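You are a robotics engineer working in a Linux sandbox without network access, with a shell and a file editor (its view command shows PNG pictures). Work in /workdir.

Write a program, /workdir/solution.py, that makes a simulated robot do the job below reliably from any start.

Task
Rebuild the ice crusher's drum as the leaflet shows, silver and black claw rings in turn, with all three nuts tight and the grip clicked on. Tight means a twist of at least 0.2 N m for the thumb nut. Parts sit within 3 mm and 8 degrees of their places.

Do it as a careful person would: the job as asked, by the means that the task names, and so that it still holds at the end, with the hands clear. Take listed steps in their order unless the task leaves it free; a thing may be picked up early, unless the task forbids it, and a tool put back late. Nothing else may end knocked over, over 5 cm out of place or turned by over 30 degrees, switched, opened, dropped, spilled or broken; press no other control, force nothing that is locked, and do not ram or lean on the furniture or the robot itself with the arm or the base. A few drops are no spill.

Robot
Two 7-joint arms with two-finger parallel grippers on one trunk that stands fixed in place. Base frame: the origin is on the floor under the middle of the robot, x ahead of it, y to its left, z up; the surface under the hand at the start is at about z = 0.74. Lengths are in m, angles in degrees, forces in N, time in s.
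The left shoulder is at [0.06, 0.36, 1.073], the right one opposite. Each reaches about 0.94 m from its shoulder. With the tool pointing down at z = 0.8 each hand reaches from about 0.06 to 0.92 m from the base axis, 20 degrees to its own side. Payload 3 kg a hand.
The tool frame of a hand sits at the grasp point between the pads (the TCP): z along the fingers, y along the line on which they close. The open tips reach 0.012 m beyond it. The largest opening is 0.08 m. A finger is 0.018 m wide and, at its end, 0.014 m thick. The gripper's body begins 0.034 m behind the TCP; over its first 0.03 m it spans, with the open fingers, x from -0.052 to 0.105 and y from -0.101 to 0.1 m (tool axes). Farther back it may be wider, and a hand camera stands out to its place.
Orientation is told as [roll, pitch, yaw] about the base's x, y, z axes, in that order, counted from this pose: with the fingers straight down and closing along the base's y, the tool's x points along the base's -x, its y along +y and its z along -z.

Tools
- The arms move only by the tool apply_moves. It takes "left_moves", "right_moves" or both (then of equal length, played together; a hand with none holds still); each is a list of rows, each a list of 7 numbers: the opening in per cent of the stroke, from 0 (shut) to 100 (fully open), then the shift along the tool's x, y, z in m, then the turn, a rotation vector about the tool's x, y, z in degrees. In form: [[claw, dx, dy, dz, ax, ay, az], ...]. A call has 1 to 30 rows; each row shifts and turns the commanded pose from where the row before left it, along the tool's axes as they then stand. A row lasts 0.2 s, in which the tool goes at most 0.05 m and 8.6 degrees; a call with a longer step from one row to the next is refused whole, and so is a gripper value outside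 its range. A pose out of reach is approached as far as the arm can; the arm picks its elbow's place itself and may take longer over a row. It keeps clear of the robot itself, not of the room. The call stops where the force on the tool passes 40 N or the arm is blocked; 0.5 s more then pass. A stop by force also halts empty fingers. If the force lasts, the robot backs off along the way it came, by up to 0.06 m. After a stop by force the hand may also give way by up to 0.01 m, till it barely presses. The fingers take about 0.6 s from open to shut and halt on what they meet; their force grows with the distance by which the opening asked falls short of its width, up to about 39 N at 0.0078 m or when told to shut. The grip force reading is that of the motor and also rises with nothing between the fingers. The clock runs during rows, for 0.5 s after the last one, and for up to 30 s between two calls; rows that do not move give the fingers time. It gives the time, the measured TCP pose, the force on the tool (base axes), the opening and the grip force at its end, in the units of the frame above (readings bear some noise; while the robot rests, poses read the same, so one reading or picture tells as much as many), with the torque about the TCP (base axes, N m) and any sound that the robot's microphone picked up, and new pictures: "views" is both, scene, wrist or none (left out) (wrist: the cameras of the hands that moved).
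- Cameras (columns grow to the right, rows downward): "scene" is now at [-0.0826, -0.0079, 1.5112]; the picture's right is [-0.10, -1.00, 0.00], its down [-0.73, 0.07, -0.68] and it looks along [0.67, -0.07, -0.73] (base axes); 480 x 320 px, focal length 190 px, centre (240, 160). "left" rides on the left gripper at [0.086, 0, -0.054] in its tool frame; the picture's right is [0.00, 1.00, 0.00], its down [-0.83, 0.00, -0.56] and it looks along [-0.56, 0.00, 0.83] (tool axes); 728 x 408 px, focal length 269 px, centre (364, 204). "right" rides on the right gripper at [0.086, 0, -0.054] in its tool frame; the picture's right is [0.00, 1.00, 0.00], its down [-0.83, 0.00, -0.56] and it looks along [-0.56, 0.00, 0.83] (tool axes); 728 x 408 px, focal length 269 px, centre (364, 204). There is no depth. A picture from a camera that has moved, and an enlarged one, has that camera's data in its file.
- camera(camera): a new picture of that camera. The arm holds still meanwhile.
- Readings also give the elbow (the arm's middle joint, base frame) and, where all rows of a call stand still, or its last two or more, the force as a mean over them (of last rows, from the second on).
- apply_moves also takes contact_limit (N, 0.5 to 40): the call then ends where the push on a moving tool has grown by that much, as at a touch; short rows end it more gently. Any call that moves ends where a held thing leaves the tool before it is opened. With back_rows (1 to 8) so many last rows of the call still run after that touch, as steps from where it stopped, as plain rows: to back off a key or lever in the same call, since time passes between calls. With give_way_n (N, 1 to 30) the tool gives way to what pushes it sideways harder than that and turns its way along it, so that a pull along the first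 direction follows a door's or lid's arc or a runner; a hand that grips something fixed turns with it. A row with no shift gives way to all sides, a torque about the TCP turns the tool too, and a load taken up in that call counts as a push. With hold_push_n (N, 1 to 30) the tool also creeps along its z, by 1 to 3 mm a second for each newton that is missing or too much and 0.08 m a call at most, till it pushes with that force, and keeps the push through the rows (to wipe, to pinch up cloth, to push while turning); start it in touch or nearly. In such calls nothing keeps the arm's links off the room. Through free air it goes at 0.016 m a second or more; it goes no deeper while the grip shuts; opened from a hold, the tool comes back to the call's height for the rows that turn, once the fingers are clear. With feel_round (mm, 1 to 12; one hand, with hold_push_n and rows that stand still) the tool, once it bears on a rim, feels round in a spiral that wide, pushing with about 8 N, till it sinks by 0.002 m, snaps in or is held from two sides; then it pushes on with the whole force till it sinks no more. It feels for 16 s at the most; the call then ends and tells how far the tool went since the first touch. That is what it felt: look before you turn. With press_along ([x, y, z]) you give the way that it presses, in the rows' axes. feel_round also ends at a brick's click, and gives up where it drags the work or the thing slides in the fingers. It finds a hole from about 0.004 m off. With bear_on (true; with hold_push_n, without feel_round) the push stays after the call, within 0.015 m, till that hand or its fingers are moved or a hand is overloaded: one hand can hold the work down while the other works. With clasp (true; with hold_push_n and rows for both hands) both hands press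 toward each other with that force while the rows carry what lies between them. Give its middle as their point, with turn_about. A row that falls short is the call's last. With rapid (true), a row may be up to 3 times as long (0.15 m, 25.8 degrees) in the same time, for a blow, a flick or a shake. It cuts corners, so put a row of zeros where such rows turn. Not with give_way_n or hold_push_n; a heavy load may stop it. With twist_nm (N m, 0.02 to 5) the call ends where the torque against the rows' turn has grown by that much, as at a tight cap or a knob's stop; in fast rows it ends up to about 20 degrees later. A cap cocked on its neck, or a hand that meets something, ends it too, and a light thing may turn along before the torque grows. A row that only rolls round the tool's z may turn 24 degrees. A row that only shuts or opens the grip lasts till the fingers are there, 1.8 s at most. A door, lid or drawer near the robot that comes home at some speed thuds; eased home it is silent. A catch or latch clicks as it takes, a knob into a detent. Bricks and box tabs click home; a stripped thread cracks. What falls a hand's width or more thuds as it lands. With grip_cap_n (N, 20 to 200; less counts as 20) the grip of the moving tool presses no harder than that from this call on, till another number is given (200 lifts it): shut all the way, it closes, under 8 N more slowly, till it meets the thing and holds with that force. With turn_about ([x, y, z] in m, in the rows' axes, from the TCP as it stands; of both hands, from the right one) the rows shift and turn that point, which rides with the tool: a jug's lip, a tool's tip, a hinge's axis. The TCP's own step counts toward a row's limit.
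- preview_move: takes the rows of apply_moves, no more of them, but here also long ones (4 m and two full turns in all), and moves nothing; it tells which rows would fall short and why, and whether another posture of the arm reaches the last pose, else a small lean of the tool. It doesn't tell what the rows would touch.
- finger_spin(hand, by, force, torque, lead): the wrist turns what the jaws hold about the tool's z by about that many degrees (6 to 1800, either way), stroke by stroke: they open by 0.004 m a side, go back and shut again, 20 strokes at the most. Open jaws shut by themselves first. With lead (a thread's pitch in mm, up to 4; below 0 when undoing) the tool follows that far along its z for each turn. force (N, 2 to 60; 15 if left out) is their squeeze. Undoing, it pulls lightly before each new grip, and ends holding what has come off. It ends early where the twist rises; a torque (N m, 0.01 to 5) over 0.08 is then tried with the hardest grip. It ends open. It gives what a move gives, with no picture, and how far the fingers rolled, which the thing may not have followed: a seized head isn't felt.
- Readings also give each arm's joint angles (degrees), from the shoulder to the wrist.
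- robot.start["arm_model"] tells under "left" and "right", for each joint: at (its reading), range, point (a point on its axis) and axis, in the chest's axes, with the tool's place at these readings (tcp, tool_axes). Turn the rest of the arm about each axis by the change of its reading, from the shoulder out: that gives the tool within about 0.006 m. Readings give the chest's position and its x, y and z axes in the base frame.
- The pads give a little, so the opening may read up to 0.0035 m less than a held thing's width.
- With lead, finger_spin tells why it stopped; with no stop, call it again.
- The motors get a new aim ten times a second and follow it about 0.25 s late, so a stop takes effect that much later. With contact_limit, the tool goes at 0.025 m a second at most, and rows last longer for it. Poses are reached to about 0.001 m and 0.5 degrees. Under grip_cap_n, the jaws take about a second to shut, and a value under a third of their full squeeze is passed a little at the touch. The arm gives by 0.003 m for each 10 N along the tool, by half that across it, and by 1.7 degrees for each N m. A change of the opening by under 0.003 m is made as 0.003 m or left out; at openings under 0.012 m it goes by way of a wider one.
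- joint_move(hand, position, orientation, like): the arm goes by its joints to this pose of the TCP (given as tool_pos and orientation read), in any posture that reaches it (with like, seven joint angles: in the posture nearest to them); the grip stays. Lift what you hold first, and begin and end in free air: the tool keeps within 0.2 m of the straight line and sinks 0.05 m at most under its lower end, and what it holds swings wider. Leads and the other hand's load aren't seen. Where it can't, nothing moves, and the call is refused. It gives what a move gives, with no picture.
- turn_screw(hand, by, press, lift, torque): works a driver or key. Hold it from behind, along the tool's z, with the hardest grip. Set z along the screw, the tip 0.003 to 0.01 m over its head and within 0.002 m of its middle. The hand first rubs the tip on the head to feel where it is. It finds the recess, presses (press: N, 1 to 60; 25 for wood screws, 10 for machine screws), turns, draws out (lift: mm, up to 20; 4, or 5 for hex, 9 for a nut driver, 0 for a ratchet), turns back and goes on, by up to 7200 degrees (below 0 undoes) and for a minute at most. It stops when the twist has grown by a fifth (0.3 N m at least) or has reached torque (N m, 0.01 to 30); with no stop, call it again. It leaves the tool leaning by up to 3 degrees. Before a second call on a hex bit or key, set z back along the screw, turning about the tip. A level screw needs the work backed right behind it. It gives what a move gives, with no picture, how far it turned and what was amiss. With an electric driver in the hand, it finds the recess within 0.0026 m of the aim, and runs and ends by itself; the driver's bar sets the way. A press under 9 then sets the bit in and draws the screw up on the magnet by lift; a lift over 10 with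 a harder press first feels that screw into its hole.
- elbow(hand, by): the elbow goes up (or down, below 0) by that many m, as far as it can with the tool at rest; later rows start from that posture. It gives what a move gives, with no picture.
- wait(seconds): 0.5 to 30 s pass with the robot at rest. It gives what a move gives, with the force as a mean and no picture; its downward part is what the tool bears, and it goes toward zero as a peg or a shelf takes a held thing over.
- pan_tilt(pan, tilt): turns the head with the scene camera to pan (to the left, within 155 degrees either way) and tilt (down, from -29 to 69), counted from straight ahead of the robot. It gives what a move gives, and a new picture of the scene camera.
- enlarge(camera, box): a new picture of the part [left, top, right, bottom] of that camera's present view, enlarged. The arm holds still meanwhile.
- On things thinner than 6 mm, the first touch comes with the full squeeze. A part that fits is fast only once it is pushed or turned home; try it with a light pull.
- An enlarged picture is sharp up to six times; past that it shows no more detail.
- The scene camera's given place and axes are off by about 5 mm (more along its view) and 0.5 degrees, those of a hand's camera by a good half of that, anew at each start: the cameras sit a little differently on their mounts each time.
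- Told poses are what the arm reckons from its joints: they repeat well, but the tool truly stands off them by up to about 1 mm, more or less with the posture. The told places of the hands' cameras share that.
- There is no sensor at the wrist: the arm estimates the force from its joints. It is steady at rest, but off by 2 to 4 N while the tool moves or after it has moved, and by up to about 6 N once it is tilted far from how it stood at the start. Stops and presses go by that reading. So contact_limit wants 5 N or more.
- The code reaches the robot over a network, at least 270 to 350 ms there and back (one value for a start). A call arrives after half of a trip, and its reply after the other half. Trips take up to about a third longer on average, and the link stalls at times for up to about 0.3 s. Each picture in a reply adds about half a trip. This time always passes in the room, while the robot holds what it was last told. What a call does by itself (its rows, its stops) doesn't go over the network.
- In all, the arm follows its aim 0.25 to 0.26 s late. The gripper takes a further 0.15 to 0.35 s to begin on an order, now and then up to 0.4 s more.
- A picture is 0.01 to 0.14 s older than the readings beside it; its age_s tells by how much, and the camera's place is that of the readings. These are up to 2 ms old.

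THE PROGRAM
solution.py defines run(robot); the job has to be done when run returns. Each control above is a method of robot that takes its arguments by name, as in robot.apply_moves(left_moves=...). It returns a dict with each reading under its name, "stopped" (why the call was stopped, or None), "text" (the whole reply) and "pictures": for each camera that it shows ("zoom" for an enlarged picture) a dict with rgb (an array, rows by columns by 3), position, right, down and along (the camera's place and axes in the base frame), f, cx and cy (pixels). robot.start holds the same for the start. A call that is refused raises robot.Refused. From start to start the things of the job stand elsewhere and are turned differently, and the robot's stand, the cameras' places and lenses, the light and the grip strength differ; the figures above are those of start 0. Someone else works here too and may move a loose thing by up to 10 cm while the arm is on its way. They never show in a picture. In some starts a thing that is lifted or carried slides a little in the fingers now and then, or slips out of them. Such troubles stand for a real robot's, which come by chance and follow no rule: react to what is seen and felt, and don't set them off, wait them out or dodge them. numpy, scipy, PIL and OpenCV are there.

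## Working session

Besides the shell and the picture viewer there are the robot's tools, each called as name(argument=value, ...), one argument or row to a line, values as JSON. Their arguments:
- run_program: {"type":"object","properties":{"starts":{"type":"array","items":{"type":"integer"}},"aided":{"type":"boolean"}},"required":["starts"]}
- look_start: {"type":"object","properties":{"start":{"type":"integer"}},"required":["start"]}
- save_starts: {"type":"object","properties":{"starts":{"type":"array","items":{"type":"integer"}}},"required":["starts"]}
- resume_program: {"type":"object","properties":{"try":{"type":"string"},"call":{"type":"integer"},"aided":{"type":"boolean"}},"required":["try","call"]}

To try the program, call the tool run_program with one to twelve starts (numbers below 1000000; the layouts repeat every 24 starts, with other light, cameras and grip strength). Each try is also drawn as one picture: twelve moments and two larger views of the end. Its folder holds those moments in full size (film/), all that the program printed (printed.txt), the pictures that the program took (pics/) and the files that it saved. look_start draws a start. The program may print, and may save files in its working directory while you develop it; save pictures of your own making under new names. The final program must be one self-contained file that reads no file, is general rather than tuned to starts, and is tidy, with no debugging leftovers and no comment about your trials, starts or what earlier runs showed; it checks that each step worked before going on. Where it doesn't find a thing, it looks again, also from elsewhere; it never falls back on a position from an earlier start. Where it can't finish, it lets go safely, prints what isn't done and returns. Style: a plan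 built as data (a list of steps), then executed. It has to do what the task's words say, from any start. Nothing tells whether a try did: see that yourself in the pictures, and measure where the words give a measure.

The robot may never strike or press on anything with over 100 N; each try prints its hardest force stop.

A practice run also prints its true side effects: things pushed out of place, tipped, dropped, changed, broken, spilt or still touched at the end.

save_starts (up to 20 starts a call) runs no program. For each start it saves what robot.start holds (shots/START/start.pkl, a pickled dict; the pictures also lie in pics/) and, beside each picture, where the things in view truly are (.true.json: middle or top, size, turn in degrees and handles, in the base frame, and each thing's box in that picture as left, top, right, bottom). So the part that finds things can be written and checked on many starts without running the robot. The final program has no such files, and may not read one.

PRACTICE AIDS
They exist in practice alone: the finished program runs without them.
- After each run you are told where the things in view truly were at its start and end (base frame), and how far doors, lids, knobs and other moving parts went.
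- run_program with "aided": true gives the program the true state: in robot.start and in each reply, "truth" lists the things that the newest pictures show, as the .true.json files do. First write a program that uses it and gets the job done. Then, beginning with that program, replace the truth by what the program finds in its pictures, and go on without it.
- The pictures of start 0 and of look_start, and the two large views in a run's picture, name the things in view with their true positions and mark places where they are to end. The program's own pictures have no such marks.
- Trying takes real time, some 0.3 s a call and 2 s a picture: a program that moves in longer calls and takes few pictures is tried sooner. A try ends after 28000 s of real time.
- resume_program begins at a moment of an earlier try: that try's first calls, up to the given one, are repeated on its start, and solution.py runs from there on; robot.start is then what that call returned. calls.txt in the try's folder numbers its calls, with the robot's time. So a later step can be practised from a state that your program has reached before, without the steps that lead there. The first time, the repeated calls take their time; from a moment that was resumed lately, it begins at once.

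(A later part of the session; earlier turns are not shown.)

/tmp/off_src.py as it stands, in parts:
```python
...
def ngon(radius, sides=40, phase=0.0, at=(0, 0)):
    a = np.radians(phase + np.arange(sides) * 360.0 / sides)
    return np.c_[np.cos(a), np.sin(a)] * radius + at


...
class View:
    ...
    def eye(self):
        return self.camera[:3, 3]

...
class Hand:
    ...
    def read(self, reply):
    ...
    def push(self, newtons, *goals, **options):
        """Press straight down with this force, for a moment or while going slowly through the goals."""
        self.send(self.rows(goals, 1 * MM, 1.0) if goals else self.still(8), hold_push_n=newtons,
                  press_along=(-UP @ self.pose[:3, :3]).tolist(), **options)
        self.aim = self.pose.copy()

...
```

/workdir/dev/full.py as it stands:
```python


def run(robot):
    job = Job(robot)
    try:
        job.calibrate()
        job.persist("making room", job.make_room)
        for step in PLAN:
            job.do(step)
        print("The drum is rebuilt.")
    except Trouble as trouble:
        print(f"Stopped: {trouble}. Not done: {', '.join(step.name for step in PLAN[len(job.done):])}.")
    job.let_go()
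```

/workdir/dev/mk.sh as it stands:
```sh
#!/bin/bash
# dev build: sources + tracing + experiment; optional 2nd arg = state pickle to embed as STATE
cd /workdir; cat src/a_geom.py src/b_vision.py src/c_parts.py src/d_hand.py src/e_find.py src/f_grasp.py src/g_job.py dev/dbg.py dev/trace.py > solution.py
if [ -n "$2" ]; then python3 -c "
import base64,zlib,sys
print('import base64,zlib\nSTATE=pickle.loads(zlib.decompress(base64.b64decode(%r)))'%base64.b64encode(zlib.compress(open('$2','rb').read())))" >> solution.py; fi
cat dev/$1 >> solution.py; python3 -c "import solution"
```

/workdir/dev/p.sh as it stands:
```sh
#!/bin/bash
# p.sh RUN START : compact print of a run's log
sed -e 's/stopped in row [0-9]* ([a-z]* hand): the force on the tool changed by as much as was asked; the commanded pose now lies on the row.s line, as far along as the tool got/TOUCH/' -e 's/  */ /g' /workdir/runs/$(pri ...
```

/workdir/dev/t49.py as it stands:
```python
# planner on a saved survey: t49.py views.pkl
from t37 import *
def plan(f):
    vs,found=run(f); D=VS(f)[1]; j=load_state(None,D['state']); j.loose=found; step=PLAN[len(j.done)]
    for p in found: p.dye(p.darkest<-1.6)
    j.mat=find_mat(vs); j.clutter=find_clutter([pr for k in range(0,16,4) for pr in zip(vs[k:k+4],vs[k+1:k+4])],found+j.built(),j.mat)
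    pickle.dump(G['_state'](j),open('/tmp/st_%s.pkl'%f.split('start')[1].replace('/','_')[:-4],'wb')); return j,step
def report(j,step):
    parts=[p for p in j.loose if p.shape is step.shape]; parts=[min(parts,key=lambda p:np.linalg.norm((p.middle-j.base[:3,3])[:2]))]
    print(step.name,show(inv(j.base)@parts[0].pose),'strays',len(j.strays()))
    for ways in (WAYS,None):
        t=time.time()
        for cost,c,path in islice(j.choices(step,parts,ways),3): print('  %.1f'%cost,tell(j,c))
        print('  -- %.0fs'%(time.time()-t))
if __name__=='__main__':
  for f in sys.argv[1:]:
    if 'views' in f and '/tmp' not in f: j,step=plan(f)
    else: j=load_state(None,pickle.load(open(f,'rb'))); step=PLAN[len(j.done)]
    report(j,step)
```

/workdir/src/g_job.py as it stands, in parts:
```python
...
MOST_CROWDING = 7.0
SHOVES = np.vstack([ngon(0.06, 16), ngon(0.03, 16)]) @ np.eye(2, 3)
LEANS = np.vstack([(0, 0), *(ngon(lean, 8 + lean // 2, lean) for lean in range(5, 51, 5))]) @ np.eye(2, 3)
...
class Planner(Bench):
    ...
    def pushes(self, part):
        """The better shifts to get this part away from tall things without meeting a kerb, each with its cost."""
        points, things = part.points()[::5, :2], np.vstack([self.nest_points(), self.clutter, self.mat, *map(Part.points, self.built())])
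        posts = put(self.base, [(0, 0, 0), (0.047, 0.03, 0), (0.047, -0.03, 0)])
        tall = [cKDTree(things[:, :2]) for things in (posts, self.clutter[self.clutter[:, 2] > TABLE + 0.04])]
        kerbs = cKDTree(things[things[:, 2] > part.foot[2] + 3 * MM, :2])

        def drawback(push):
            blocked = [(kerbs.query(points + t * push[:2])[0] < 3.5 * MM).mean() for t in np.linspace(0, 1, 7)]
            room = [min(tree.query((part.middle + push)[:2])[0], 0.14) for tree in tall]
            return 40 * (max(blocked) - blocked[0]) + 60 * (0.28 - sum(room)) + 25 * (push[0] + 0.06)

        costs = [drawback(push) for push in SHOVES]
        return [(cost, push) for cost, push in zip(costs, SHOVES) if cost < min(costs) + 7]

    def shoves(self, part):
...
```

```bash
cd /workdir && python3 - <<'E'
p='src/g_job.py'; s=open(p).read()
s=s.replace("SHOVES = np.vstack([ngon(0.06, 16), ngon(0.03, 16)]) @ np.eye(2, 3)","SHOVES = np.vstack([ngon(length, 16) for length in (0.06, 0.03, 0.015)]) @ np.eye(2, 3)")
s=s.replace('''        """The better shifts to get this part away from tall things without meeting a kerb, each with its cost."""''','''        """Shifts for this part, each with its cost: it should get away from tall things without meeting a kerb."""''')
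s=s.replace('''        costs = [drawback(push) for push in SHOVES]
        return [(cost, push) for cost, push in zip(costs, SHOVES) if cost < min(costs) + 7]
''','''        return [(drawback(push), push) for push in SHOVES]
''')
s=s.replace("+ 25 * (push[0] + 0.06)","+ 25 * (push[0] + 0.06) + 3 * (push @ push < 0.02 ** 2)")
open(p,'w').write(s)
E
cd dev; python3 t49.py ../runs/028_start7/state_03_t7.pkl; ls ../runs/028_start2/ | grep -n "d1[5-9].*views\|d2.*views" | head -30 | tr '\n' ' '; ./p.sh 28 2 200 | grep -n "NEW crank" | head -3
```

```text
comb 2 [   5.71   45.21    6.3    29.74   -1.72 -162.25] strays 1
  -- 15s
  21.3 right shove at [ 797. -172.  776.] spin 140 [15. 13.] in part [-75.  32. -10.] lean 0 skew 0 w 80 open 80 crowd 0.7 [-6. 14.  0.]
  21.4 left shove at [858. -71. 809.] spin -130 [-31. -26.] in part [  4. -30.  61.] lean 0 skew 0 w 80 open 80 crowd 0.3 [ -6. -14.   0.]
  22.4 left shove at [858. -67. 811.] spin -130 [-38. -25.] in part [  7. -30.  64.] lean 0 skew 0 w 80 open 80 crowd 0.8 [ -6. -14.   0.]
  -- 6s
151:d150_views.pkl 156:d155_views.pkl 161:d160_views.pkl 165:d164_views.pkl 168:d167_views.pkl 173:d172_views.pkl 176:d175_views.pkl 179:d178_views.pkl 184:d183_views.pkl 190:d189_views.pkl 194:d193_views.pkl 197:d196_views.pkl 200:d199_views.pkl 203:d202_views.pkl 208:d207_views.pkl 213:d212_views.pkl 214:d213_views.pkl 219:d218_views.pkl 222:d221_views.pkl 225:d224_views.pkl 230:d229_views.pkl 233:d232_views.pkl 240:d239_views.pkl 243:d242_views.pkl 246:d245_views.pkl 247:d246_views.pkl 250:d249_views.pkl 253:d252_views.pkl 254:d253_views.pkl 255:d254_views.pkl 213: NEW crank [-132. -11. -3.] tilt 91 m0.31
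219: NEW crank [-140. -22. -2.] tilt 90 m0.28
225: NEW crank [-145. -29. -3.] tilt 90 m0.24
```

```bash
cd /workdir/dev; python3 t49.py ../runs/028_start2/state_16_t2.pkl; cat /tmp/reg1.txt | cut -c1-200
```

```text
crank [-200.46  -37.51   -1.08   90.16   -2.26  118.43] strays 0
  6.2 left over at [621. 233. 769.] spin 28 [ 1. -2.] in part [-60.   7.   4.] lean 90 skew 0 w 9 open 21 crowd 0.0 
  6.3 left over at [621. 232. 772.] spin 28 [ 1. -2.] in part [-60.  10.   4.] lean 90 skew 0 w 9 open 21 crowd 0.0 
  6.6 left over at [619. 232. 768.] spin 28 [  8. -15.] in part [-62.   7.   4.] lean 90 skew 0 w 9 open 21 crowd 0.0 
  -- 1s
  0.3 left shove at [651. 210. 766.] spin -60 [ 0. -0.] in part [-44.   4.  39.] lean 0 skew 0 w 80 open 80 crowd 0.0 [-60.   0.   0.]
  0.3 left shove at [686. 230. 766.] spin -60 [ 0. -0.] in part [-4.  2. 37.] lean 0 skew 0 w 0 open 0 crowd 0.0 [-60.   0.   0.]
  0.3 left shove at [733. 257. 766.] spin -60 [ 0. -0.] in part [51.  0. 35.] lean 0 skew 0 w 80 open 80 crowd 0.0 [-60.   0.   0.]
  -- 20s
```

```bash
cd /workdir; cp -r src src_bak_029; dev/mk.sh full.py
```

```text
(no output)
```

run_program(
  starts=[0,1,3,9,10,11],
  aided=true,
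)

```text
start 0: the program ran to its end; ended at 2249 s after 845 calls; force stops 2, the hardest at 43 N; side effects: none; picture: runs/029_start0/film.png
truly, at the start (base frame, m): silver claw ring middle [0.562, 0.31, 0.757], turned 13.0 degrees; comb piece middle [0.531, -0.25, 0.759], turned -66.0 degrees; black claw ring middle [0.668, 0.155, 0.759], turned -73.0 degrees; comb piece middle [0.54, -0.383, 0.759], turned 97.0 degrees; silver claw ring middle [0.815, 0.288, 0.759], turned -88.0 degrees; comb piece middle [0.668, -0.259, 0.759], turned -92.0 degrees; black claw ring middle [0.529, 0.167, 0.759], turned 13.0 degrees; comb piece middle [0.672, -0.332, 0.759], turned 99.0 degrees; silver claw ring middle [0.77, 0.155, 0.759], turned -22.0 degrees; comb piece middle [0.772, -0.259, 0.759], turned -86.0 degrees; black claw ring middle [0.693, 0.297, 0.759], turned 17.0 degrees; comb piece middle [0.77, -0.358, 0.759], turned -120.0 degrees; top plate middle [0.763, -0.179, 0.757], turned -90.0 degrees; brass bush middle [0.474, -0.076, 0.751], turned -75.0 degrees; crank arm middle [0.574, 0.0, 0.767], turned 149.0 degrees; thumb nut middle [0.602, -0.149, 0.758], turned 123.0 degrees
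truly, at the end (base frame, m): silver claw ring middle [0.708, -0.036, 0.829], turned -151.0 degrees; comb piece middle [0.707, -0.072, 0.801], turned -90.0 degrees; black claw ring middle [0.708, -0.036, 0.787], turned -90.0 degrees; comb piece middle [0.708, -0.072, 0.843], turned -90.0 degrees; silver claw ring middle [0.708, -0.036, 0.801], turned 90.0 degrees; comb piece middle [0.707, -0.072, 0.787], turned -91.0 degrees; black claw ring middle [0.707, -0.036, 0.815], turned 29.0 degrees; comb piece middle [0.708, -0.071, 0.815], turned -90.0 degrees; silver claw ring middle [0.707, -0.036, 0.773], turned -91.0 degrees; comb piece middle [0.707, -0.072, 0.773], turned -90.0 degrees; black claw ring middle [0.708, -0.036, 0.843], turned -91.0 degrees; comb piece middle [0.707, -0.071, 0.829], turned -90.0 degrees; top plate middle [0.707, -0.054, 0.855], turned -90.0 degrees; brass bush middle [0.708, -0.036, 0.862], turned 29.0 degrees; crank arm middle [0.708, 0.003, 0.888], turned -91.0 degrees; thumb nut middle [0.708, -0.036, 0.897], turned 152.0 degrees
 [677.2 -82.8 874.3] [0.11, 0.12, -0.15] fingers rolled: 17.0 strokes: 2 stopped: the twist at the wrist rose to the torque asked for
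  check 0.84 [-0.41 -0.6  -0.19  0.08 -0.04  0.57]
1924s crank: right home at [539.  20. 766.] spin -30 [0. 0.] in part [ 0.  0. 14.] lean 0 skew 0 w 24 open 36 crowd 0.0 
  inspect 0.86 [539.72  19.03 752.51  -0.21   0.17 149.54] 
  inhand 0.88 [ 0.13 -0.04 -0.85 -0.04  3.89 -0.26] w 22.6
  base 0.77 [707.08 -38.12 765.6   -0.02  -0.13 -90.44]
   ! r 1948s [707.4 -36.8 903.3] F [ 2.4  1.3 -0.3] w 22.6 TOUCH
   push 10 {} [707.4 -36.8 903.3] -> [707.5 -36.4 888.1] [1.5 3.  3.6] 
  on post at 108.4
  check 0.66 [ 0.76 -0.37  1.08 -0.78 -3.83  0.04]
1955s thumb nut: right home at [ 602. -150.  766.] spin 60 [0. 0.] in part [ 0.  0. 14.] lean 0 skew 0 w 27 open 39 crowd 0.0 
  inspect 0.70 [ 601.66 -151.2   752.15   -0.6     0.39   -0.78] 
  inhand 0.85 [-1.96 -0.62 -0.44  0.03  0.25 -1.54] w 26.0
  base 0.82 [706.44 -37.77 765.73  -0.25  -0.09 -90.32]
   ! r 1978s [706.  -39.2 916.1] F [ 2.9 -0.4  3. ] w 26.0 TOUCH
   push 10 {} [706.  -39.2 916.1] -> [706.4 -38.5 911.6] [ 0.6  0.  10.1] 
   ! r 1982s [706.4 -38.5 911.4] F [ 2.4 -0.3  2.7] w 26.0 TOUCH
  on post at 132.4
   spin 2047s [707.7 -35.5 907.9] [0.17, -0.12, -0.32] fingers rolled: 1040.0 strokes: 7
   spin 2110s [707.8 -36.3 905.6] [-0.17, 0.08, -0.14] fingers rolled: 900.0 strokes: 6
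   spin 2144s [707.7 -35.8 905.4] [0.2, -0.14, -0.03] fingers rolled: 184.0 strokes: 4 stopped: the twist at the wrist rose to the torque asked for
   spin 2157s [708.  -35.4 905.5] [-0.07, -0.01, -0.05] fingers rolled: 1.0 strokes: 2 stopped: the twist at the wrist rose to the torque asked for
  check 0.74 [-0.12  0.09 -0.97  0.35 -0.41 -0.04]
2165s grip: left over at [622.  72. 768.] spin -72 [1. 0.] in part [ 0.  5. 12.] lean 90 skew 0 w 22 open 34 crowd 0.0 
  inspect 0.74 [617.49  83.89 762.86  89.93   6.05  19.16] 
  inhand 0.75 [ 1.28  0.72 -0.08  0.09 -0.01 -0.15] w 20.8
  inhand 0.74 [-0.21  0.07  0.16  1.33  0.01 -0.12] w 20.8
  inhand 0.77 [ 0.36 -0.07  0.59 -0.38 -0.17 -0.41] w 44.6
  inhand 0.75 [-0.27 -0.29  0.15 -0.24 -2.43 -0.99] w 20.1
  base 0.70 [707.86 -36.57 767.85   0.31  -0.06 -90.44]
  base 0.68 [707.5  -37.12 872.63  -0.22   0.36 -90.66]
  on post at 119.0
   ! r 2239s [709.5  43.1 937.3] F [0.5 0.8 1.6] w 0.0 TOUCH
   ! r 2242s [709.3  42.9 936.2] F [ 0.4 -1.4  3.9] w 0.0 heard: snap TOUCH
  check 0.88 [ 0.43  0.32  0.45  0.12 -0.3   0.54]
The drum is rebuilt.

start 1: the program ran to its end; ended at 1917 s after 659 calls; force stops 1, the hardest at 45 N; side effects: none; picture: runs/029_start1/film.png
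truly, at the start (base frame, m): silver claw ring middle [0.616, 0.305, 0.759], turned -90.0 degrees; comb piece middle [0.612, -0.209, 0.759], turned -87.0 degrees; black claw ring middle [0.718, 0.205, 0.759], turned -73.0 degrees; comb piece middle [0.594, -0.324, 0.76], turned -35.0 degrees; silver claw ring middle [0.832, 0.313, 0.759], turned 79.0 degrees; comb piece middle [0.718, -0.209, 0.759], turned -92.0 degrees; black claw ring middle [0.606, 0.172, 0.759], turned 116.0 degrees; comb piece middle [0.507, -0.166, 0.747], turned 2.0 degrees; silver claw ring middle [0.818, 0.17, 0.759], turned -18.0 degrees; comb piece middle [0.822, -0.209, 0.759], turned -86.0 degrees; black claw ring middle [0.718, 0.305, 0.759], turned -5.0 degrees; comb piece middle [0.719, -0.299, 0.759], turned 55.0 degrees; top plate middle [0.813, -0.129, 0.757], turned -90.0 degrees; brass bush middle [0.668, -0.12, 0.763], turned 37.0 degrees; crank arm middle [0.633, 0.042, 0.767], turned 114.0 degrees; thumb nut middle [0.526, -0.008, 0.746], turned 113.0 degrees
truly, at the end (base frame, m): silver claw ring middle [0.757, 0.014, 0.773], turned -90.0 degrees; comb piece middle [0.758, -0.021, 0.773], turned -91.0 degrees; black claw ring middle [0.757, 0.014, 0.787], turned -92.0 degrees; comb piece middle [0.757, -0.021, 0.843], turned -90.0 degrees; silver claw ring middle [0.758, 0.014, 0.829], turned 30.0 degrees; comb piece middle [0.758, -0.022, 0.801], turned -91.0 degrees; black claw ring middle [0.757, 0.014, 0.815], turned 150.0 degrees; comb piece middle [0.757, -0.021, 0.815], turned -91.0 degrees; silver claw ring middle [0.757, 0.014, 0.801], turned -90.0 degrees; comb piece middle [0.758, -0.021, 0.787], turned -90.0 degrees; black claw ring middle [0.757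, 0.014, 0.843], turned -150.0 degrees; comb piece middle [0.757, -0.021, 0.829], turned -90.0 degrees; top plate middle [0.757, -0.004, 0.855], turned -90.0 degrees; brass bush middle [0.758, 0.014, 0.861], turned 37.0 degrees; crank arm middle [0.758, 0.054, 0.887], turned -91.0 degrees; thumb nut middle [0.787, -0.033, 0.866], turned -36.0 degrees
69.2  814.2    0.1   44.9  -29.9]
1584s thumb nut: left home at [ 629. -148.  766.] spin -90 [-0. -0.] in part [ 0.  0. 14.] lean 0 skew 0 w 27 open 39 crowd 0.0 
  inspect 0.66 [ 629.76 -143.93  752.32    0.23   -0.13   -5.  ] 
  inhand 0.80 [-1.13 -0.67 -1.18  0.31 -0.37  0.83] w 25.6
  base 0.80 [757.37  15.06 766.65   0.1    0.1  -90.21]
   ! l 1608s [757.7  14.2 911.3] F [-0.3  0.1  2.8] w 25.6 TOUCH
  on post at 132.4
   spin 1674s [757.4  13.5 908.7] [-0.04, -0.03, 0.08] fingers rolled: 1040.0 strokes: 7
   spin 1738s [756.9  14.6 906.6] [-0.13, -0.03, 0.02] fingers rolled: 900.0 strokes: 6
   spin 1772s [757.3  13.5 905.4] [-0.09, 0.13, 0.11] fingers rolled: 184.0 strokes: 4 stopped: the twist at the wrist rose to the torque asked for
   spin 1787s [757.3  13.5 905.4] [0.06, 0.12, 0.1] fingers rolled: 17.0 strokes: 2 stopped: the twist at the wrist rose to the torque asked for
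  check 0.74 [ 0.13 -0.05 -0.72 -0.02  0.09 -1.1 ]
1788s grip: left over at [626. -51. 766.] spin -119 [-0.  0.] in part [ 0.  3. 12.] lean 90 skew 0 w 22 open 34 crowd 0.0 
  inspect 0.80 [632.24 -41.57 763.29  90.19   3.12 -29.09] 
  inhand 0.82 [-1.11  0.38 -0.63 -0.29 -0.13 -0.35] w 20.5
  inhand 0.86 [-0.08 -0.05  0.11 -0.03 -0.14  0.18] w 20.5
  inhand 0.77 [-0.46 -0.42  0.71 -0.37  0.12 -1.15] w 45.2
  inhand 0.78 [ 0.19  0.17  0.03 -0.24 -0.84  0.93] w 20.3
  base 0.89 [755.85  16.2  765.19  -0.06   0.1  -90.07]
  base 0.79 [756.26  16.01 871.66   0.24   0.31 -91.27]
   ! r 1862s [755.2  94.9 938.9] F [ 2.8 -1.2  1. ] w 20.3 TOUCH
   push 10 {} [755.2  94.9 938.9] -> [755.5  95.  938.8] [ 0.5 -2.9  8.9] 
   ! r 1867s [756.4  95.5 938.3] F [ 3.5 -1.2  0. ] w 20.3 TOUCH
   push 8 {'twist_nm': 0.4} [756.4  95.5 938.3] -> [756.8  93.6 919.7] [ 3.  -2.3  8.8] 
  on post at 118.4
   ! short r 1882s [756.2  93.9 974.6   0.   -8.7  44.9] goal [757.82  95.72 993.1    0.     0.    44.81] [ 31.2  67.6   5.3  27.5  -3.1  76.5 -11.5] right hand out of reach, approached as far as the arm can: row 1 (row 1: the arm is stretched; short by 0.009 m and 4.0 degrees)
grip: the hand was stopped on its way: it fell short
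  base 0.52 [757.02  13.95 766.22   0.13  -0.06 -90.11]
  base 0.43 [756.23  14.62 873.75  -1.19   0.66 -90.53]
  check 0.76 [ 0.05  0.43  0.34  1.16 -0.78  2.26]
   ! l 1905s [758.6  93.6 936.8] F [-2.1  1.4  3. ] w 0.0 TOUCH
   ! l 1908s [758.8  93.9 936. ] F [-1.7  0.2  4.8] w 0.0 heard: snap TOUCH
  check 0.79 [ 0.11  0.98 -0.83  1.24 -0.8  -0.8 ]
The drum is rebuilt.

start 3: the program ran to its end; ended at 1668 s after 555 calls; force stops 1, the hardest at 45 N; side effects: none; picture: runs/029_start3/film.png
truly, at the start (base frame, m): silver claw ring middle [0.512, 0.333, 0.757], turned -105.0 degrees; comb piece middle [0.545, -0.239, 0.759], turned -111.0 degrees; black claw ring middle [0.661, 0.251, 0.759], turned -178.0 degrees; comb piece middle [0.511, -0.327, 0.751], turned -123.0 degrees; silver claw ring middle [0.817, 0.308, 0.759], turned -167.0 degrees; comb piece middle [0.483, -0.01, 0.747], turned -131.0 degrees; black claw ring middle [0.554, 0.229, 0.759], turned 102.0 degrees; comb piece middle [0.641, -0.249, 0.759], turned -70.0 degrees; silver claw ring middle [0.763, 0.17, 0.759], turned -107.0 degrees; comb piece middle [0.738, -0.218, 0.759], turned 104.0 degrees; black claw ring middle [0.645, 0.346, 0.759], turned -37.0 degrees; comb piece middle [0.774, -0.281, 0.759], turned -93.0 degrees; top plate middle [0.763, -0.129, 0.757], turned -90.0 degrees; brass bush middle [0.528, -0.157, 0.763], turned 173.0 degrees; crank arm middle [0.657, 0.113, 0.767], turned 157.0 degrees; thumb nut middle [0.461, -0.095, 0.746], turned 29.0 degrees
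truly, at the end (base frame, m): silver claw ring middle [0.709, 0.014, 0.829], turned 149.0 degrees; comb piece middle [0.708, -0.021, 0.815], turned -90.0 degrees; black claw ring middle [0.709, 0.014, 0.787], turned 150.0 degrees; comb piece middle [0.708, -0.021, 0.843], turned -91.0 degrees; silver claw ring middle [0.708, 0.014, 0.801], turned 150.0 degrees; comb piece middle [0.709, -0.022, 0.787], turned -91.0 degrees; black claw ring middle [0.709, 0.015, 0.815], turned 89.0 degrees; comb piece middle [0.708, -0.021, 0.829], turned -91.0 degrees; silver claw ring middle [0.709, 0.014, 0.773], turned -150.0 degrees; comb piece middle [0.708, -0.021, 0.801], turned -91.0 degrees; black claw ring middle [0.708, 0.014, 0.843], turned -151.0 degrees; comb piece middle [0.709, -0.021, 0.773], turned -90.0 degrees; top plate middle [0.709, -0.004, 0.855], turned -90.0 degrees; brass bush middle [0.709, 0.015, 0.862], turned 174.0 degrees; crank arm middle [0.71, 0.053, 0.888], turned -92.0 degrees; thumb nut middle [0.679, -0.032, 0.866], turned 169.0 degrees
 w 27 open 39 crowd 0.0 
  inspect 0.71 [548.64 -98.27 751.59  -0.25   0.69  -2.17] 
  inhand 0.76 [ 0.24  0.04  0.14  0.23 -0.18  0.58] w 26.2
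  base 0.74 [709.24  13.02 765.93  -0.39  -0.11 -90.22]
   ! r 1366s [710.9  13.4 916.3] F [-1.1  1.  -0.8] w 26.2 TOUCH
   push 10 {} [710.9  13.4 916.3] -> [711.1  14.1 916.3] [-3.4  0.   9.9] 
   ! r 1370s [711.4  14.6 914.9] F [-1.2  2.1 -1.6] w 26.2 TOUCH
   push 8 {'twist_nm': 0.4} [711.4  14.6 914.9] -> [711.4  14.8 914.9] [-0.8  1.6  6.6] 
   ! r 1377s [711.1  14.9 914.7] F [-2.1 -0.2 -0.6] w 26.2 TOUCH
   ! r 1383s [709.4  14.9 910.2] F [-1.1  0.9 -0.4] w 26.2 the right tool went since the first touch: [-0.0015, 0.0003, -0.0045] stopped in row 8 (right hand): it sank and bears again, or is held from two sides; the commanded pose is now the measured one
   push 10 {'feel_round': 2} [711.1  14.9 914.7] -> [709.4  14.9 910.2] [-1.1  0.9 -0.4] the right tool went since the first touch: [-0.0015, 0.0003, -0.0045] stopped in row 8 (right hand): it sank and bears again, or is held from two sides; the commanded pose is now the measured one
   ! r 1384s [709.4  14.9 910.2] F [-0.6  1.1 -0.6] w 26.0 TOUCH
  on post at 130.8
   spin 1450s [708.7  14.3 906.2] [-0.05, -0.12, 0.05] fingers rolled: 1040.0 strokes: 7
   spin 1513s [709.   13.9 903.3] [0.12, -0.08, 0.03] fingers rolled: 900.0 strokes: 6
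   spin 1540s [709.   14.3 905.2] [0.15, -0.2, -0.11] fingers rolled: 135.0 strokes: 3 stopped: the twist at the wrist rose to the torque asked for
   spin 1560s [708.   14.1 905. ] [-0.06, -0.23, -0.02] fingers rolled: 200.0 strokes: 2
   spin 1580s [708.6  14.7 905. ] [-0.1, -0.18, 0.05] fingers rolled: 21.0 strokes: 2 stopped: the twist at the wrist rose to the torque asked for
  check 0.71 [-0.93  0.15 -1.63 -0.2  -0.34  1.83]
1582s grip: right over at [ 607. -162.  768.] spin 30 [ 1. -2.] in part [ 0.  5. 12.] lean 90 skew 0 w 22 open 34 crowd 0.0 
  inspect 0.75 [ 597.72 -168.65  762.49   90.21   13.94  119.68] 
  inhand 0.80 [ 0.89 -0.13  0.22  0.04  0.16  0.6 ] w 20.7
  inhand 0.80 [-0.05  0.01  0.06  0.02 -0.14 -0.15] w 20.7
  inhand 0.76 [-0.4   0.3   0.78 -0.08  0.18  0.79] w 44.9
  inhand 0.69 [ 0.11 -0.05 -0.09 -0.12 -0.02 -0.79] w 20.9
  base 0.63 [711.18  15.51 765.67   0.41   0.11 -90.61]
  base 0.76 [709.58  15.98 873.28   0.09   0.65 -91.73]
  on post at 117.4
   ! l 1661s [712.5  95.3 935.9] F [ 1.1 -0.7  1.5] w 0.0 heard: snap TOUCH
  check 0.71 [ 0.25  0.28 -0.72 -0.56  0.13 -3.28]
The drum is rebuilt.

start 9: the program ran to its end; ended at 1800 s after 692 calls; force stops 1, the hardest at 46 N; side effects: none; picture: runs/029_start9/film.png
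truly, at the start (base frame, m): silver claw ring middle [0.521, 0.232, 0.759], turned -40.0 degrees; comb piece middle [0.574, -0.125, 0.759], turned -81.0 degrees; black claw ring middle [0.668, 0.105, 0.759], turned -73.0 degrees; comb piece middle [0.514, -0.396, 0.759], turned 53.0 degrees; silver claw ring middle [0.784, 0.218, 0.759], turned -21.0 degrees; comb piece middle [0.668, -0.309, 0.759], turned -92.0 degrees; black claw ring middle [0.566, 0.105, 0.759], turned -39.0 degrees; comb piece middle [0.668, -0.381, 0.759], turned -88.0 degrees; silver claw ring middle [0.77, 0.105, 0.759], turned -22.0 degrees; comb piece middle [0.772, -0.309, 0.759], turned -86.0 degrees; black claw ring middle [0.668, 0.205, 0.759], turned -5.0 degrees; comb piece middle [0.774, -0.381, 0.759], turned -93.0 degrees; top plate middle [0.763, -0.229, 0.757], turned -90.0 degrees; brass bush middle [0.485, -0.161, 0.751], turned 165.0 degrees; crank arm middle [0.561, -0.03, 0.767], turned -145.0 degrees; thumb nut middle [0.46, -0.107, 0.746], turned 112.0 degrees
truly, at the end (base frame, m): silver claw ring middle [0.709, -0.084, 0.773], turned -91.0 degrees; comb piece middle [0.708, -0.12, 0.815], turned -91.0 degrees; black claw ring middle [0.709, -0.085, 0.815], turned -91.0 degrees; comb piece middle [0.708, -0.12, 0.829], turned -92.0 degrees; silver claw ring middle [0.709, -0.085, 0.829], turned -151.0 degrees; comb piece middle [0.709, -0.12, 0.801], turned -92.0 degrees; black claw ring middle [0.709, -0.085, 0.787], turned -91.0 degrees; comb piece middle [0.708, -0.12, 0.843], turned -91.0 degrees; silver claw ring middle [0.709, -0.084, 0.801], turned -31.0 degrees; comb piece middle [0.708, -0.121, 0.773], turned -91.0 degrees; black claw ring middle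 [0.709, -0.084, 0.843], turned -31.0 degrees; comb piece middle [0.708, -0.12, 0.787], turned -91.0 degrees; top plate middle [0.709, -0.103, 0.855], turned -92.0 degrees; brass bush middle [0.71, -0.085, 0.862], turned 177.0 degrees; crank arm middle [0.712, -0.046, 0.888], turned -94.0 degrees; thumb nut middle [0.678, -0.131, 0.866], turned -98.0 degrees
! r 1506s [708.8 -83.5 886.2] F [-0.5 -0.2  0.1] w 22.6 the right tool went since the first touch: [-0.001, -0.0013, -0.0283] stopped in row 8 (right hand): it sank and bears again, or is held from two sides; the commanded pose is now the measured one
   push 10 {'feel_round': 2} [710.2 -82.3 914.8] -> [708.8 -83.5 886.2] [-0.5 -0.2  0.1] the right tool went since the first touch: [-0.001, -0.0013, -0.0283] stopped in row 8 (right hand): it sank and bears again, or is held from two sides; the commanded pose is now the measured one
  on post at 107.5
  check 0.74 [ 0.23  0.49  0.34  0.76 -2.31 -0.05]
1510s thumb nut: right home at [ 456. -266.  754.] spin 60 [0. 0.] in part [ 0.  0. 14.] lean 0 skew 0 w 27 open 39 crowd 0.0 
  inspect 0.70 [ 455.79 -266.38  739.66   -1.25    0.28    4.85] 
  inhand 0.79 [ 1.35 -0.55  0.02 -0.09 -0.33 -0.55] w 26.0
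  base 0.80 [710.3  -84.5  765.33  -0.08  -0.1  -91.07]
   ! r 1532s [711.  -82.7 916.9] F [-1.1 -0.5 -0.8] w 26.0 TOUCH
   push 10 {} [711.  -82.7 916.9] -> [710.8 -82.7 916.5] [-8.6 -3.1 11.1] 
   ! r 1536s [710.1 -82.8 911.2] F [-4.5 -0.9  0.3] w 26.0 TOUCH
  on post at 131.3
   spin 1601s [709.1 -84.8 908.4] [0.15, -0.17, -0.27] fingers rolled: 1040.0 strokes: 7
   spin 1664s [709.  -84.9 904.7] [-0.03, -0.1, -0.17] fingers rolled: 910.0 strokes: 6
   spin 1689s [709.1 -85.  904. ] [0.15, -0.03, -0.05] fingers rolled: 129.0 strokes: 3 stopped: the twist at the wrist rose to the torque asked for
   spin 1704s [708.9 -84.7 905.1] [0.02, -0.2, -0.11] fingers rolled: 22.0 strokes: 2 stopped: the twist at the wrist rose to the torque asked for
  check 0.76 [-0.66  0.22 -1.3  -0.06  0.02  0.85]
1713s grip: left over at [599. 242. 774.] spin -70 [14.  5.] in part [ 3. 11. 20.] lean 90 skew 0 w 40 open 47 crowd 0.3 
  inspect 0.71 [617.29 251.81 761.97  89.94  -1.92 -70.11] 
  inhand 0.55 [-1.22 -0.05  0.4  -0.22 -1.35 -0.01] w 39.8
  inhand 0.48 [-0.05  0.1  -0.19  0.52  0.8   0.33] w 39.8
  inhand 0.61 [ 0.7   0.35  0.39 -0.73 -0.58 -1.03] w 45.4
  inhand 0.69 [ 0.82  0.3  -0.42  0.54 -0.59  3.13] w 20.8
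  base 0.93 [710.62 -83.72 763.88  -0.04  -0.07 -91.22]
  base 0.74 [710.24 -84.93 873.2    0.11   0.06 -92.81]
   ! r 1778s [714.2  -4.5 932.1] F [-1.3  1.4 -0.9] w 20.9 TOUCH
   push 10 {} [714.2  -4.5 932.1] -> [714.1  -4.4 915.8] [-6.4 -0.6  9.9] 
  on post at 117.8
   ! r 1793s [714.5  -4.8 935.2] F [ 0.   0.6 -1.5] w 0.0 heard: snap TOUCH
  check 0.82 [-0.99  1.63 -0.31 -0.02 -0.22 -2.08]
The drum is rebuilt.

start 10: the program ran to its end; ended at 1412 s after 445 calls; force stops 1, the hardest at 42 N; side effects: none; picture: runs/029_start10/film.png
truly, at the start (base frame, m): silver claw ring middle [0.559, 0.396, 0.759], turned -22.0 degrees; comb piece middle [0.47, -0.275, 0.747], turned -48.0 degrees; black claw ring middle [0.642, 0.187, 0.759], turned 177.0 degrees; comb piece middle [0.455, -0.144, 0.747], turned 68.0 degrees; silver claw ring middle [0.763, 0.397, 0.759], turned -107.0 degrees; comb piece middle [0.668, -0.159, 0.759], turned -92.0 degrees; black claw ring middle [0.536, 0.267, 0.759], turned -76.0 degrees; comb piece middle [0.62, -0.258, 0.759], turned -49.0 degrees; silver claw ring middle [0.743, 0.178, 0.759], turned 80.0 degrees; comb piece middle [0.772, -0.159, 0.759], turned -86.0 degrees; black claw ring middle [0.725, 0.281, 0.759], turned 175.0 degrees; comb piece middle [0.774, -0.231, 0.759], turned -93.0 degrees; top plate middle [0.763, -0.078, 0.757], turned -90.0 degrees; brass bush middle [0.692, -0.088, 0.763], turned 44.0 degrees; crank arm middle [0.55, 0.099, 0.767], turned -168.0 degrees; thumb nut middle [0.535, -0.146, 0.758], turned 161.0 degrees
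truly, at the end (base frame, m): silver claw ring middle [0.708, 0.064, 0.801], turned -151.0 degrees; comb piece middle [0.707, 0.029, 0.829], turned -90.0 degrees; black claw ring middle [0.707, 0.064, 0.815], turned 149.0 degrees; comb piece middle [0.707, 0.029, 0.815], turned -90.0 degrees; silver claw ring middle [0.707, 0.064, 0.829], turned 90.0 degrees; comb piece middle [0.707, 0.028, 0.801], turned -90.0 degrees; black claw ring middle [0.707, 0.064, 0.787], turned -90.0 degrees; comb piece middle [0.707, 0.029, 0.843], turned -91.0 degrees; silver claw ring middle [0.707, 0.065, 0.773], turned 89.0 degrees; comb piece middle [0.706, 0.028, 0.773], turned -90.0 degrees; black claw ring middle [0.707, 0.065, 0.843], turned 148.0 degrees; comb piece middle [0.707, 0.028, 0.787], turned -91.0 degrees; top plate middle [0.707, 0.046, 0.855], turned -90.0 degrees; brass bush middle [0.707, 0.065, 0.862], turned 43.0 degrees; crank arm middle [0.709, 0.103, 0.888], turned -92.0 degrees; thumb nut middle [0.707, 0.064, 0.897], turned -163.0 degrees
 [706.4  61.8 911.5] F [ 1.2 -0.1  1.5] w 26.0 TOUCH
  on post at 132.3
   spin 1166s [707.8  64.3 908.9] [0.13, 0.05, 0.18] fingers rolled: 1040.0 strokes: 7
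   spin 1228s [707.6  64.4 907.2] [0.14, 0.06, 0.11] fingers rolled: 890.0 strokes: 6
   spin 1254s [708.   63.9 906.6] [0.09, 0.02, 0.0] fingers rolled: 135.0 strokes: 3 stopped: the twist at the wrist rose to the torque asked for
   spin 1276s [707.8  64.  906.5] [0.1, 0.13, 0.17] fingers rolled: 200.0 strokes: 2
   spin 1288s [707.9  63.9 906.6] [0.14, -0.01, 0.15] fingers rolled: 1.0 strokes: 2 stopped: the twist at the wrist rose to the torque asked for
  check 0.76 [-0.44  0.27 -0.85 -0.26  0.39  0.51]
1301s grip: left over at [647. 263. 766.] spin -92 [-0.  0.] in part [ 0.  3. 12.] lean 90 skew 0 w 22 open 34 crowd 0.0 
  inspect 0.73 [649.83 250.79 762.32  89.75   1.93 178.44] 
  inhand 0.84 [ 1.09  1.03  0.5   1.28  0.21 -0.88] w 20.9
  inhand 0.83 [-0.08 -0.09  0.04  1.41 -0.07  0.59] w 20.9
  inhand 0.77 [-0.1  -0.68  0.18  0.29  0.14  0.65] w 44.7
  inhand 0.68 [ 0.91 -0.32 -0.46 -1.78 -0.24 -3.49] w 20.5
  base 0.00 [706.29  62.4  765.45   0.     0.   -90.21]
  base 0.76 [706.26  64.93 870.55  -0.44   0.06 -92.35]
   ! r 1374s [710.3 139.3 918.9] F [ 0.9 -0.4  2. ] w 20.5 TOUCH
  on post at 121.1
   ! short r 1379s [708.2 141.5 982.3   0.1  -9.6  89.6] goal [710.02 143.43 984.72   0.16  -7.45  89.58] [ 32.8  65.8  10.3  29.4  -1.6  79.5 -52.8] right hand out of reach, approached as far as the arm can: row 1 (row 1: the arm is stretched; short by 0.003 m and 2.0 degrees)
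   ! short r 1382s [706.4 140.9 982.6  -0.   -8.7  89.6] goal [709.91 144.79 991.64   0.     0.    89.59] [ 33.4  66.    9.2  28.7  -1.5  80.3 -52.6] right hand out of reach, approached as far as the arm can: row 1 (row 1: the arm is stretched; short by 0.005 m and 4.0 degrees)
grip: the hand was stopped on its way: it fell short
   ! short r 1384s [ 703.7  132.7 1022.8   -0.    -8.7   89.6] goal [ 706.35  133.34 1032.02   -0.     -8.7    89.6 ] [ 33.2  63.3   8.6  27.6  -0.8  84.1 -52.8] right hand out of reach, approached as far as the arm can: row 1 (row 1: the arm is stretched; short by 0.009 m and 0.0 degrees)
  base 0.75 [706.57  63.09 765.01   0.02  -0.   -90.23]
  base 0.47 [706.31  63.29 872.34  -0.88   0.32 -92.18]
  check 0.79 [ 0.56  0.04  0.77  0.88 -0.17 -1.23]
   ! l 1404s [710.6 143.5 935.3] F [-1.  -1.7 -0.5] w 0.0 heard: snap TOUCH
  check 0.83 [ 0.48  0.51 -0.43  0.93 -0.17 -1.33]
The drum is rebuilt.

start 11: the program ran to its end; ended at 1506 s after 542 calls; force stops 1, the hardest at 43 N; side effects: none; picture: runs/029_start11/film.png
truly, at the start (base frame, m): silver claw ring middle [0.566, 0.355, 0.759], turned -90.0 degrees; comb piece middle [0.658, -0.083, 0.759], turned -171.0 degrees; black claw ring middle [0.668, 0.255, 0.759], turned -73.0 degrees; comb piece middle [0.672, -0.255, 0.759], turned -167.0 degrees; silver claw ring middle [0.799, 0.379, 0.759], turned -31.0 degrees; comb piece middle [0.668, -0.159, 0.759], turned -92.0 degrees; black claw ring middle [0.541, 0.217, 0.759], turned 9.0 degrees; comb piece middle [0.476, -0.063, 0.747], turned 76.0 degrees; silver claw ring middle [0.774, 0.226, 0.759], turned 120.0 degrees; comb piece middle [0.772, -0.159, 0.759], turned -86.0 degrees; black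 claw ring middle [0.668, 0.355, 0.759], turned -5.0 degrees; comb piece middle [0.758, -0.249, 0.759], turned -162.0 degrees; top plate middle [0.775, -0.071, 0.757], turned -180.0 degrees; brass bush middle [0.468, 0.041, 0.751], turned -111.0 degrees; crank arm middle [0.611, 0.089, 0.767], turned 85.0 degrees; thumb nut middle [0.585, -0.067, 0.758], turned -22.0 degrees
truly, at the end (base frame, m): silver claw ring middle [0.708, 0.065, 0.801], turned 149.0 degrees; comb piece middle [0.707, 0.029, 0.801], turned -90.0 degrees; black claw ring middle [0.707, 0.065, 0.787], turned -93.0 degrees; comb piece middle [0.706, 0.029, 0.843], turned -91.0 degrees; silver claw ring middle [0.708, 0.064, 0.829], turned -151.0 degrees; comb piece middle [0.706, 0.029, 0.787], turned -91.0 degrees; black claw ring middle [0.707, 0.065, 0.815], turned 29.0 degrees; comb piece middle [0.706, 0.029, 0.815], turned -90.0 degrees; silver claw ring middle [0.707, 0.065, 0.773], turned 90.0 degrees; comb piece middle [0.707, 0.029, 0.773], turned -91.0 degrees; black claw ring middle [0.707, 0.065, 0.843], turned -31.0 degrees; comb piece middle [0.707, 0.029, 0.829], turned -91.0 degrees; top plate middle [0.707, 0.047, 0.855], turned -90.0 degrees; brass bush middle [0.707, 0.065, 0.861], turned -127.0 degrees; crank arm middle [0.708, 0.104, 0.887], turned -91.0 degrees; thumb nut middle [0.677, 0.018, 0.866], turned 90.0 degrees
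85.18] 
  inhand 0.85 [-6.9   0.19 -0.19  0.21  0.32 -6.03] w 23.1
  base 0.79 [707.32  64.91 765.09   0.27  -0.24 -90.58]
  on post at 108.0
  check 0.89 [ 0.63 -0.22  0.66 -0.1  -2.58  0.02]
1189s thumb nut: right home at [ 499. -155.  754.] spin 0 [0. 0.] in part [ 0.  0. 14.] lean 0 skew 0 w 27 open 39 crowd 0.0 
  inspect 0.79 [ 498.67 -156.22  739.74   -0.55    0.33    0.73] 
  inhand 0.81 [-2.03  0.52  0.18  0.08  0.46 -1.86] w 25.4
  base 0.84 [705.65  64.91 765.18  -0.3   -0.22 -90.5 ]
   ! r 1212s [706.5  62.6 912.1] F [-2.7 -1.4  1.6] w 25.4 TOUCH
  on post at 132.6
   spin 1276s [707.9  63.6 909.3] [0.15, 0.14, -0.1] fingers rolled: 1030.0 strokes: 7
   spin 1339s [707.7  64.4 905.9] [0.17, 0.04, -0.01] fingers rolled: 900.0 strokes: 6
   spin 1375s [707.7  64.  905.3] [-0.06, -0.14, -0.04] fingers rolled: 208.0 strokes: 4 stopped: the twist at the wrist rose to the torque asked for
   spin 1388s [707.6  64.2 905.2] [0.01, -0.11, -0.06] fingers rolled: 2.0 strokes: 2 stopped: the twist at the wrist rose to the torque asked for
  check 0.76 [ 0.13 -0.05 -0.88  0.17 -0.5   0.71]
1398s grip: left over at [572. 291. 766.] spin -116 [-0.  0.] in part [ 0.  3. 12.] lean 90 skew 0 w 22 open 34 crowd 0.0 
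  inspect 0.77 [578.42 300.45 762.69  90.17   2.8  -25.98] 
  inhand 0.77 [-0.97  0.04  0.5   0.23 -0.16 -0.91] w 20.8
  inhand 0.79 [-0.02 -0.07 -0.   -1.39 -0.35  0.38] w 20.6
  inhand 0.75 [ 0.28 -0.32  0.45 -0.48 -0.1  -0.59] w 45.4
  inhand 0.72 [ 0.01 -0.09 -0.59 -0.83 -0.65 -2.32] w 20.8
  base 0.84 [706.5   64.85 765.27   0.04  -0.13 -90.61]
  base 0.81 [706.23  64.8  872.3    0.08   0.3  -91.74]
   ! r 1464s [707.5 143.3 935.6] F [-1.6 -1.4  1.1] w 20.8 TOUCH
   push 10 {} [707.5 143.3 935.6] -> [708.1 142.9 919.4] [ 1.2 -2.2  2.6] 
  on post at 118.4
   ! short r 1473s [706.8 144.3 978.1  -0.1  -6.5  59.6] goal [708.59 144.51 993.71   0.     0.    59.6 ] [ 32.8  64.   13.6  33.5 -10.2  77.1 -19.7] right hand out of reach, approached as far as the arm can: row 1 (row 1: the arm is stretched; short by 0.015 m and 7.0 degrees)
grip: the hand was stopped on its way: it fell short
  base 0.57 [706.54  65.74 764.83  -0.03   0.08 -90.18]
  base 0.46 [706.21  66.16 872.11  -1.24   1.05 -90.4 ]
  check 0.72 [ 0.01  0.29  0.25  0.42 -0.63  2.96]
   ! l 1496s [708.5 144.5 936.2] F [-1.   1.5  2. ] w 0.0 TOUCH
   ! l 1498s [709.3 144.7 935. ] F [0.7 2.2 3.9] w 0.0 heard: snap TOUCH
  check 0.75 [ 0.52  1.27 -1.13  0.97 -0.89  1.87]
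The drum is rebuilt.
```

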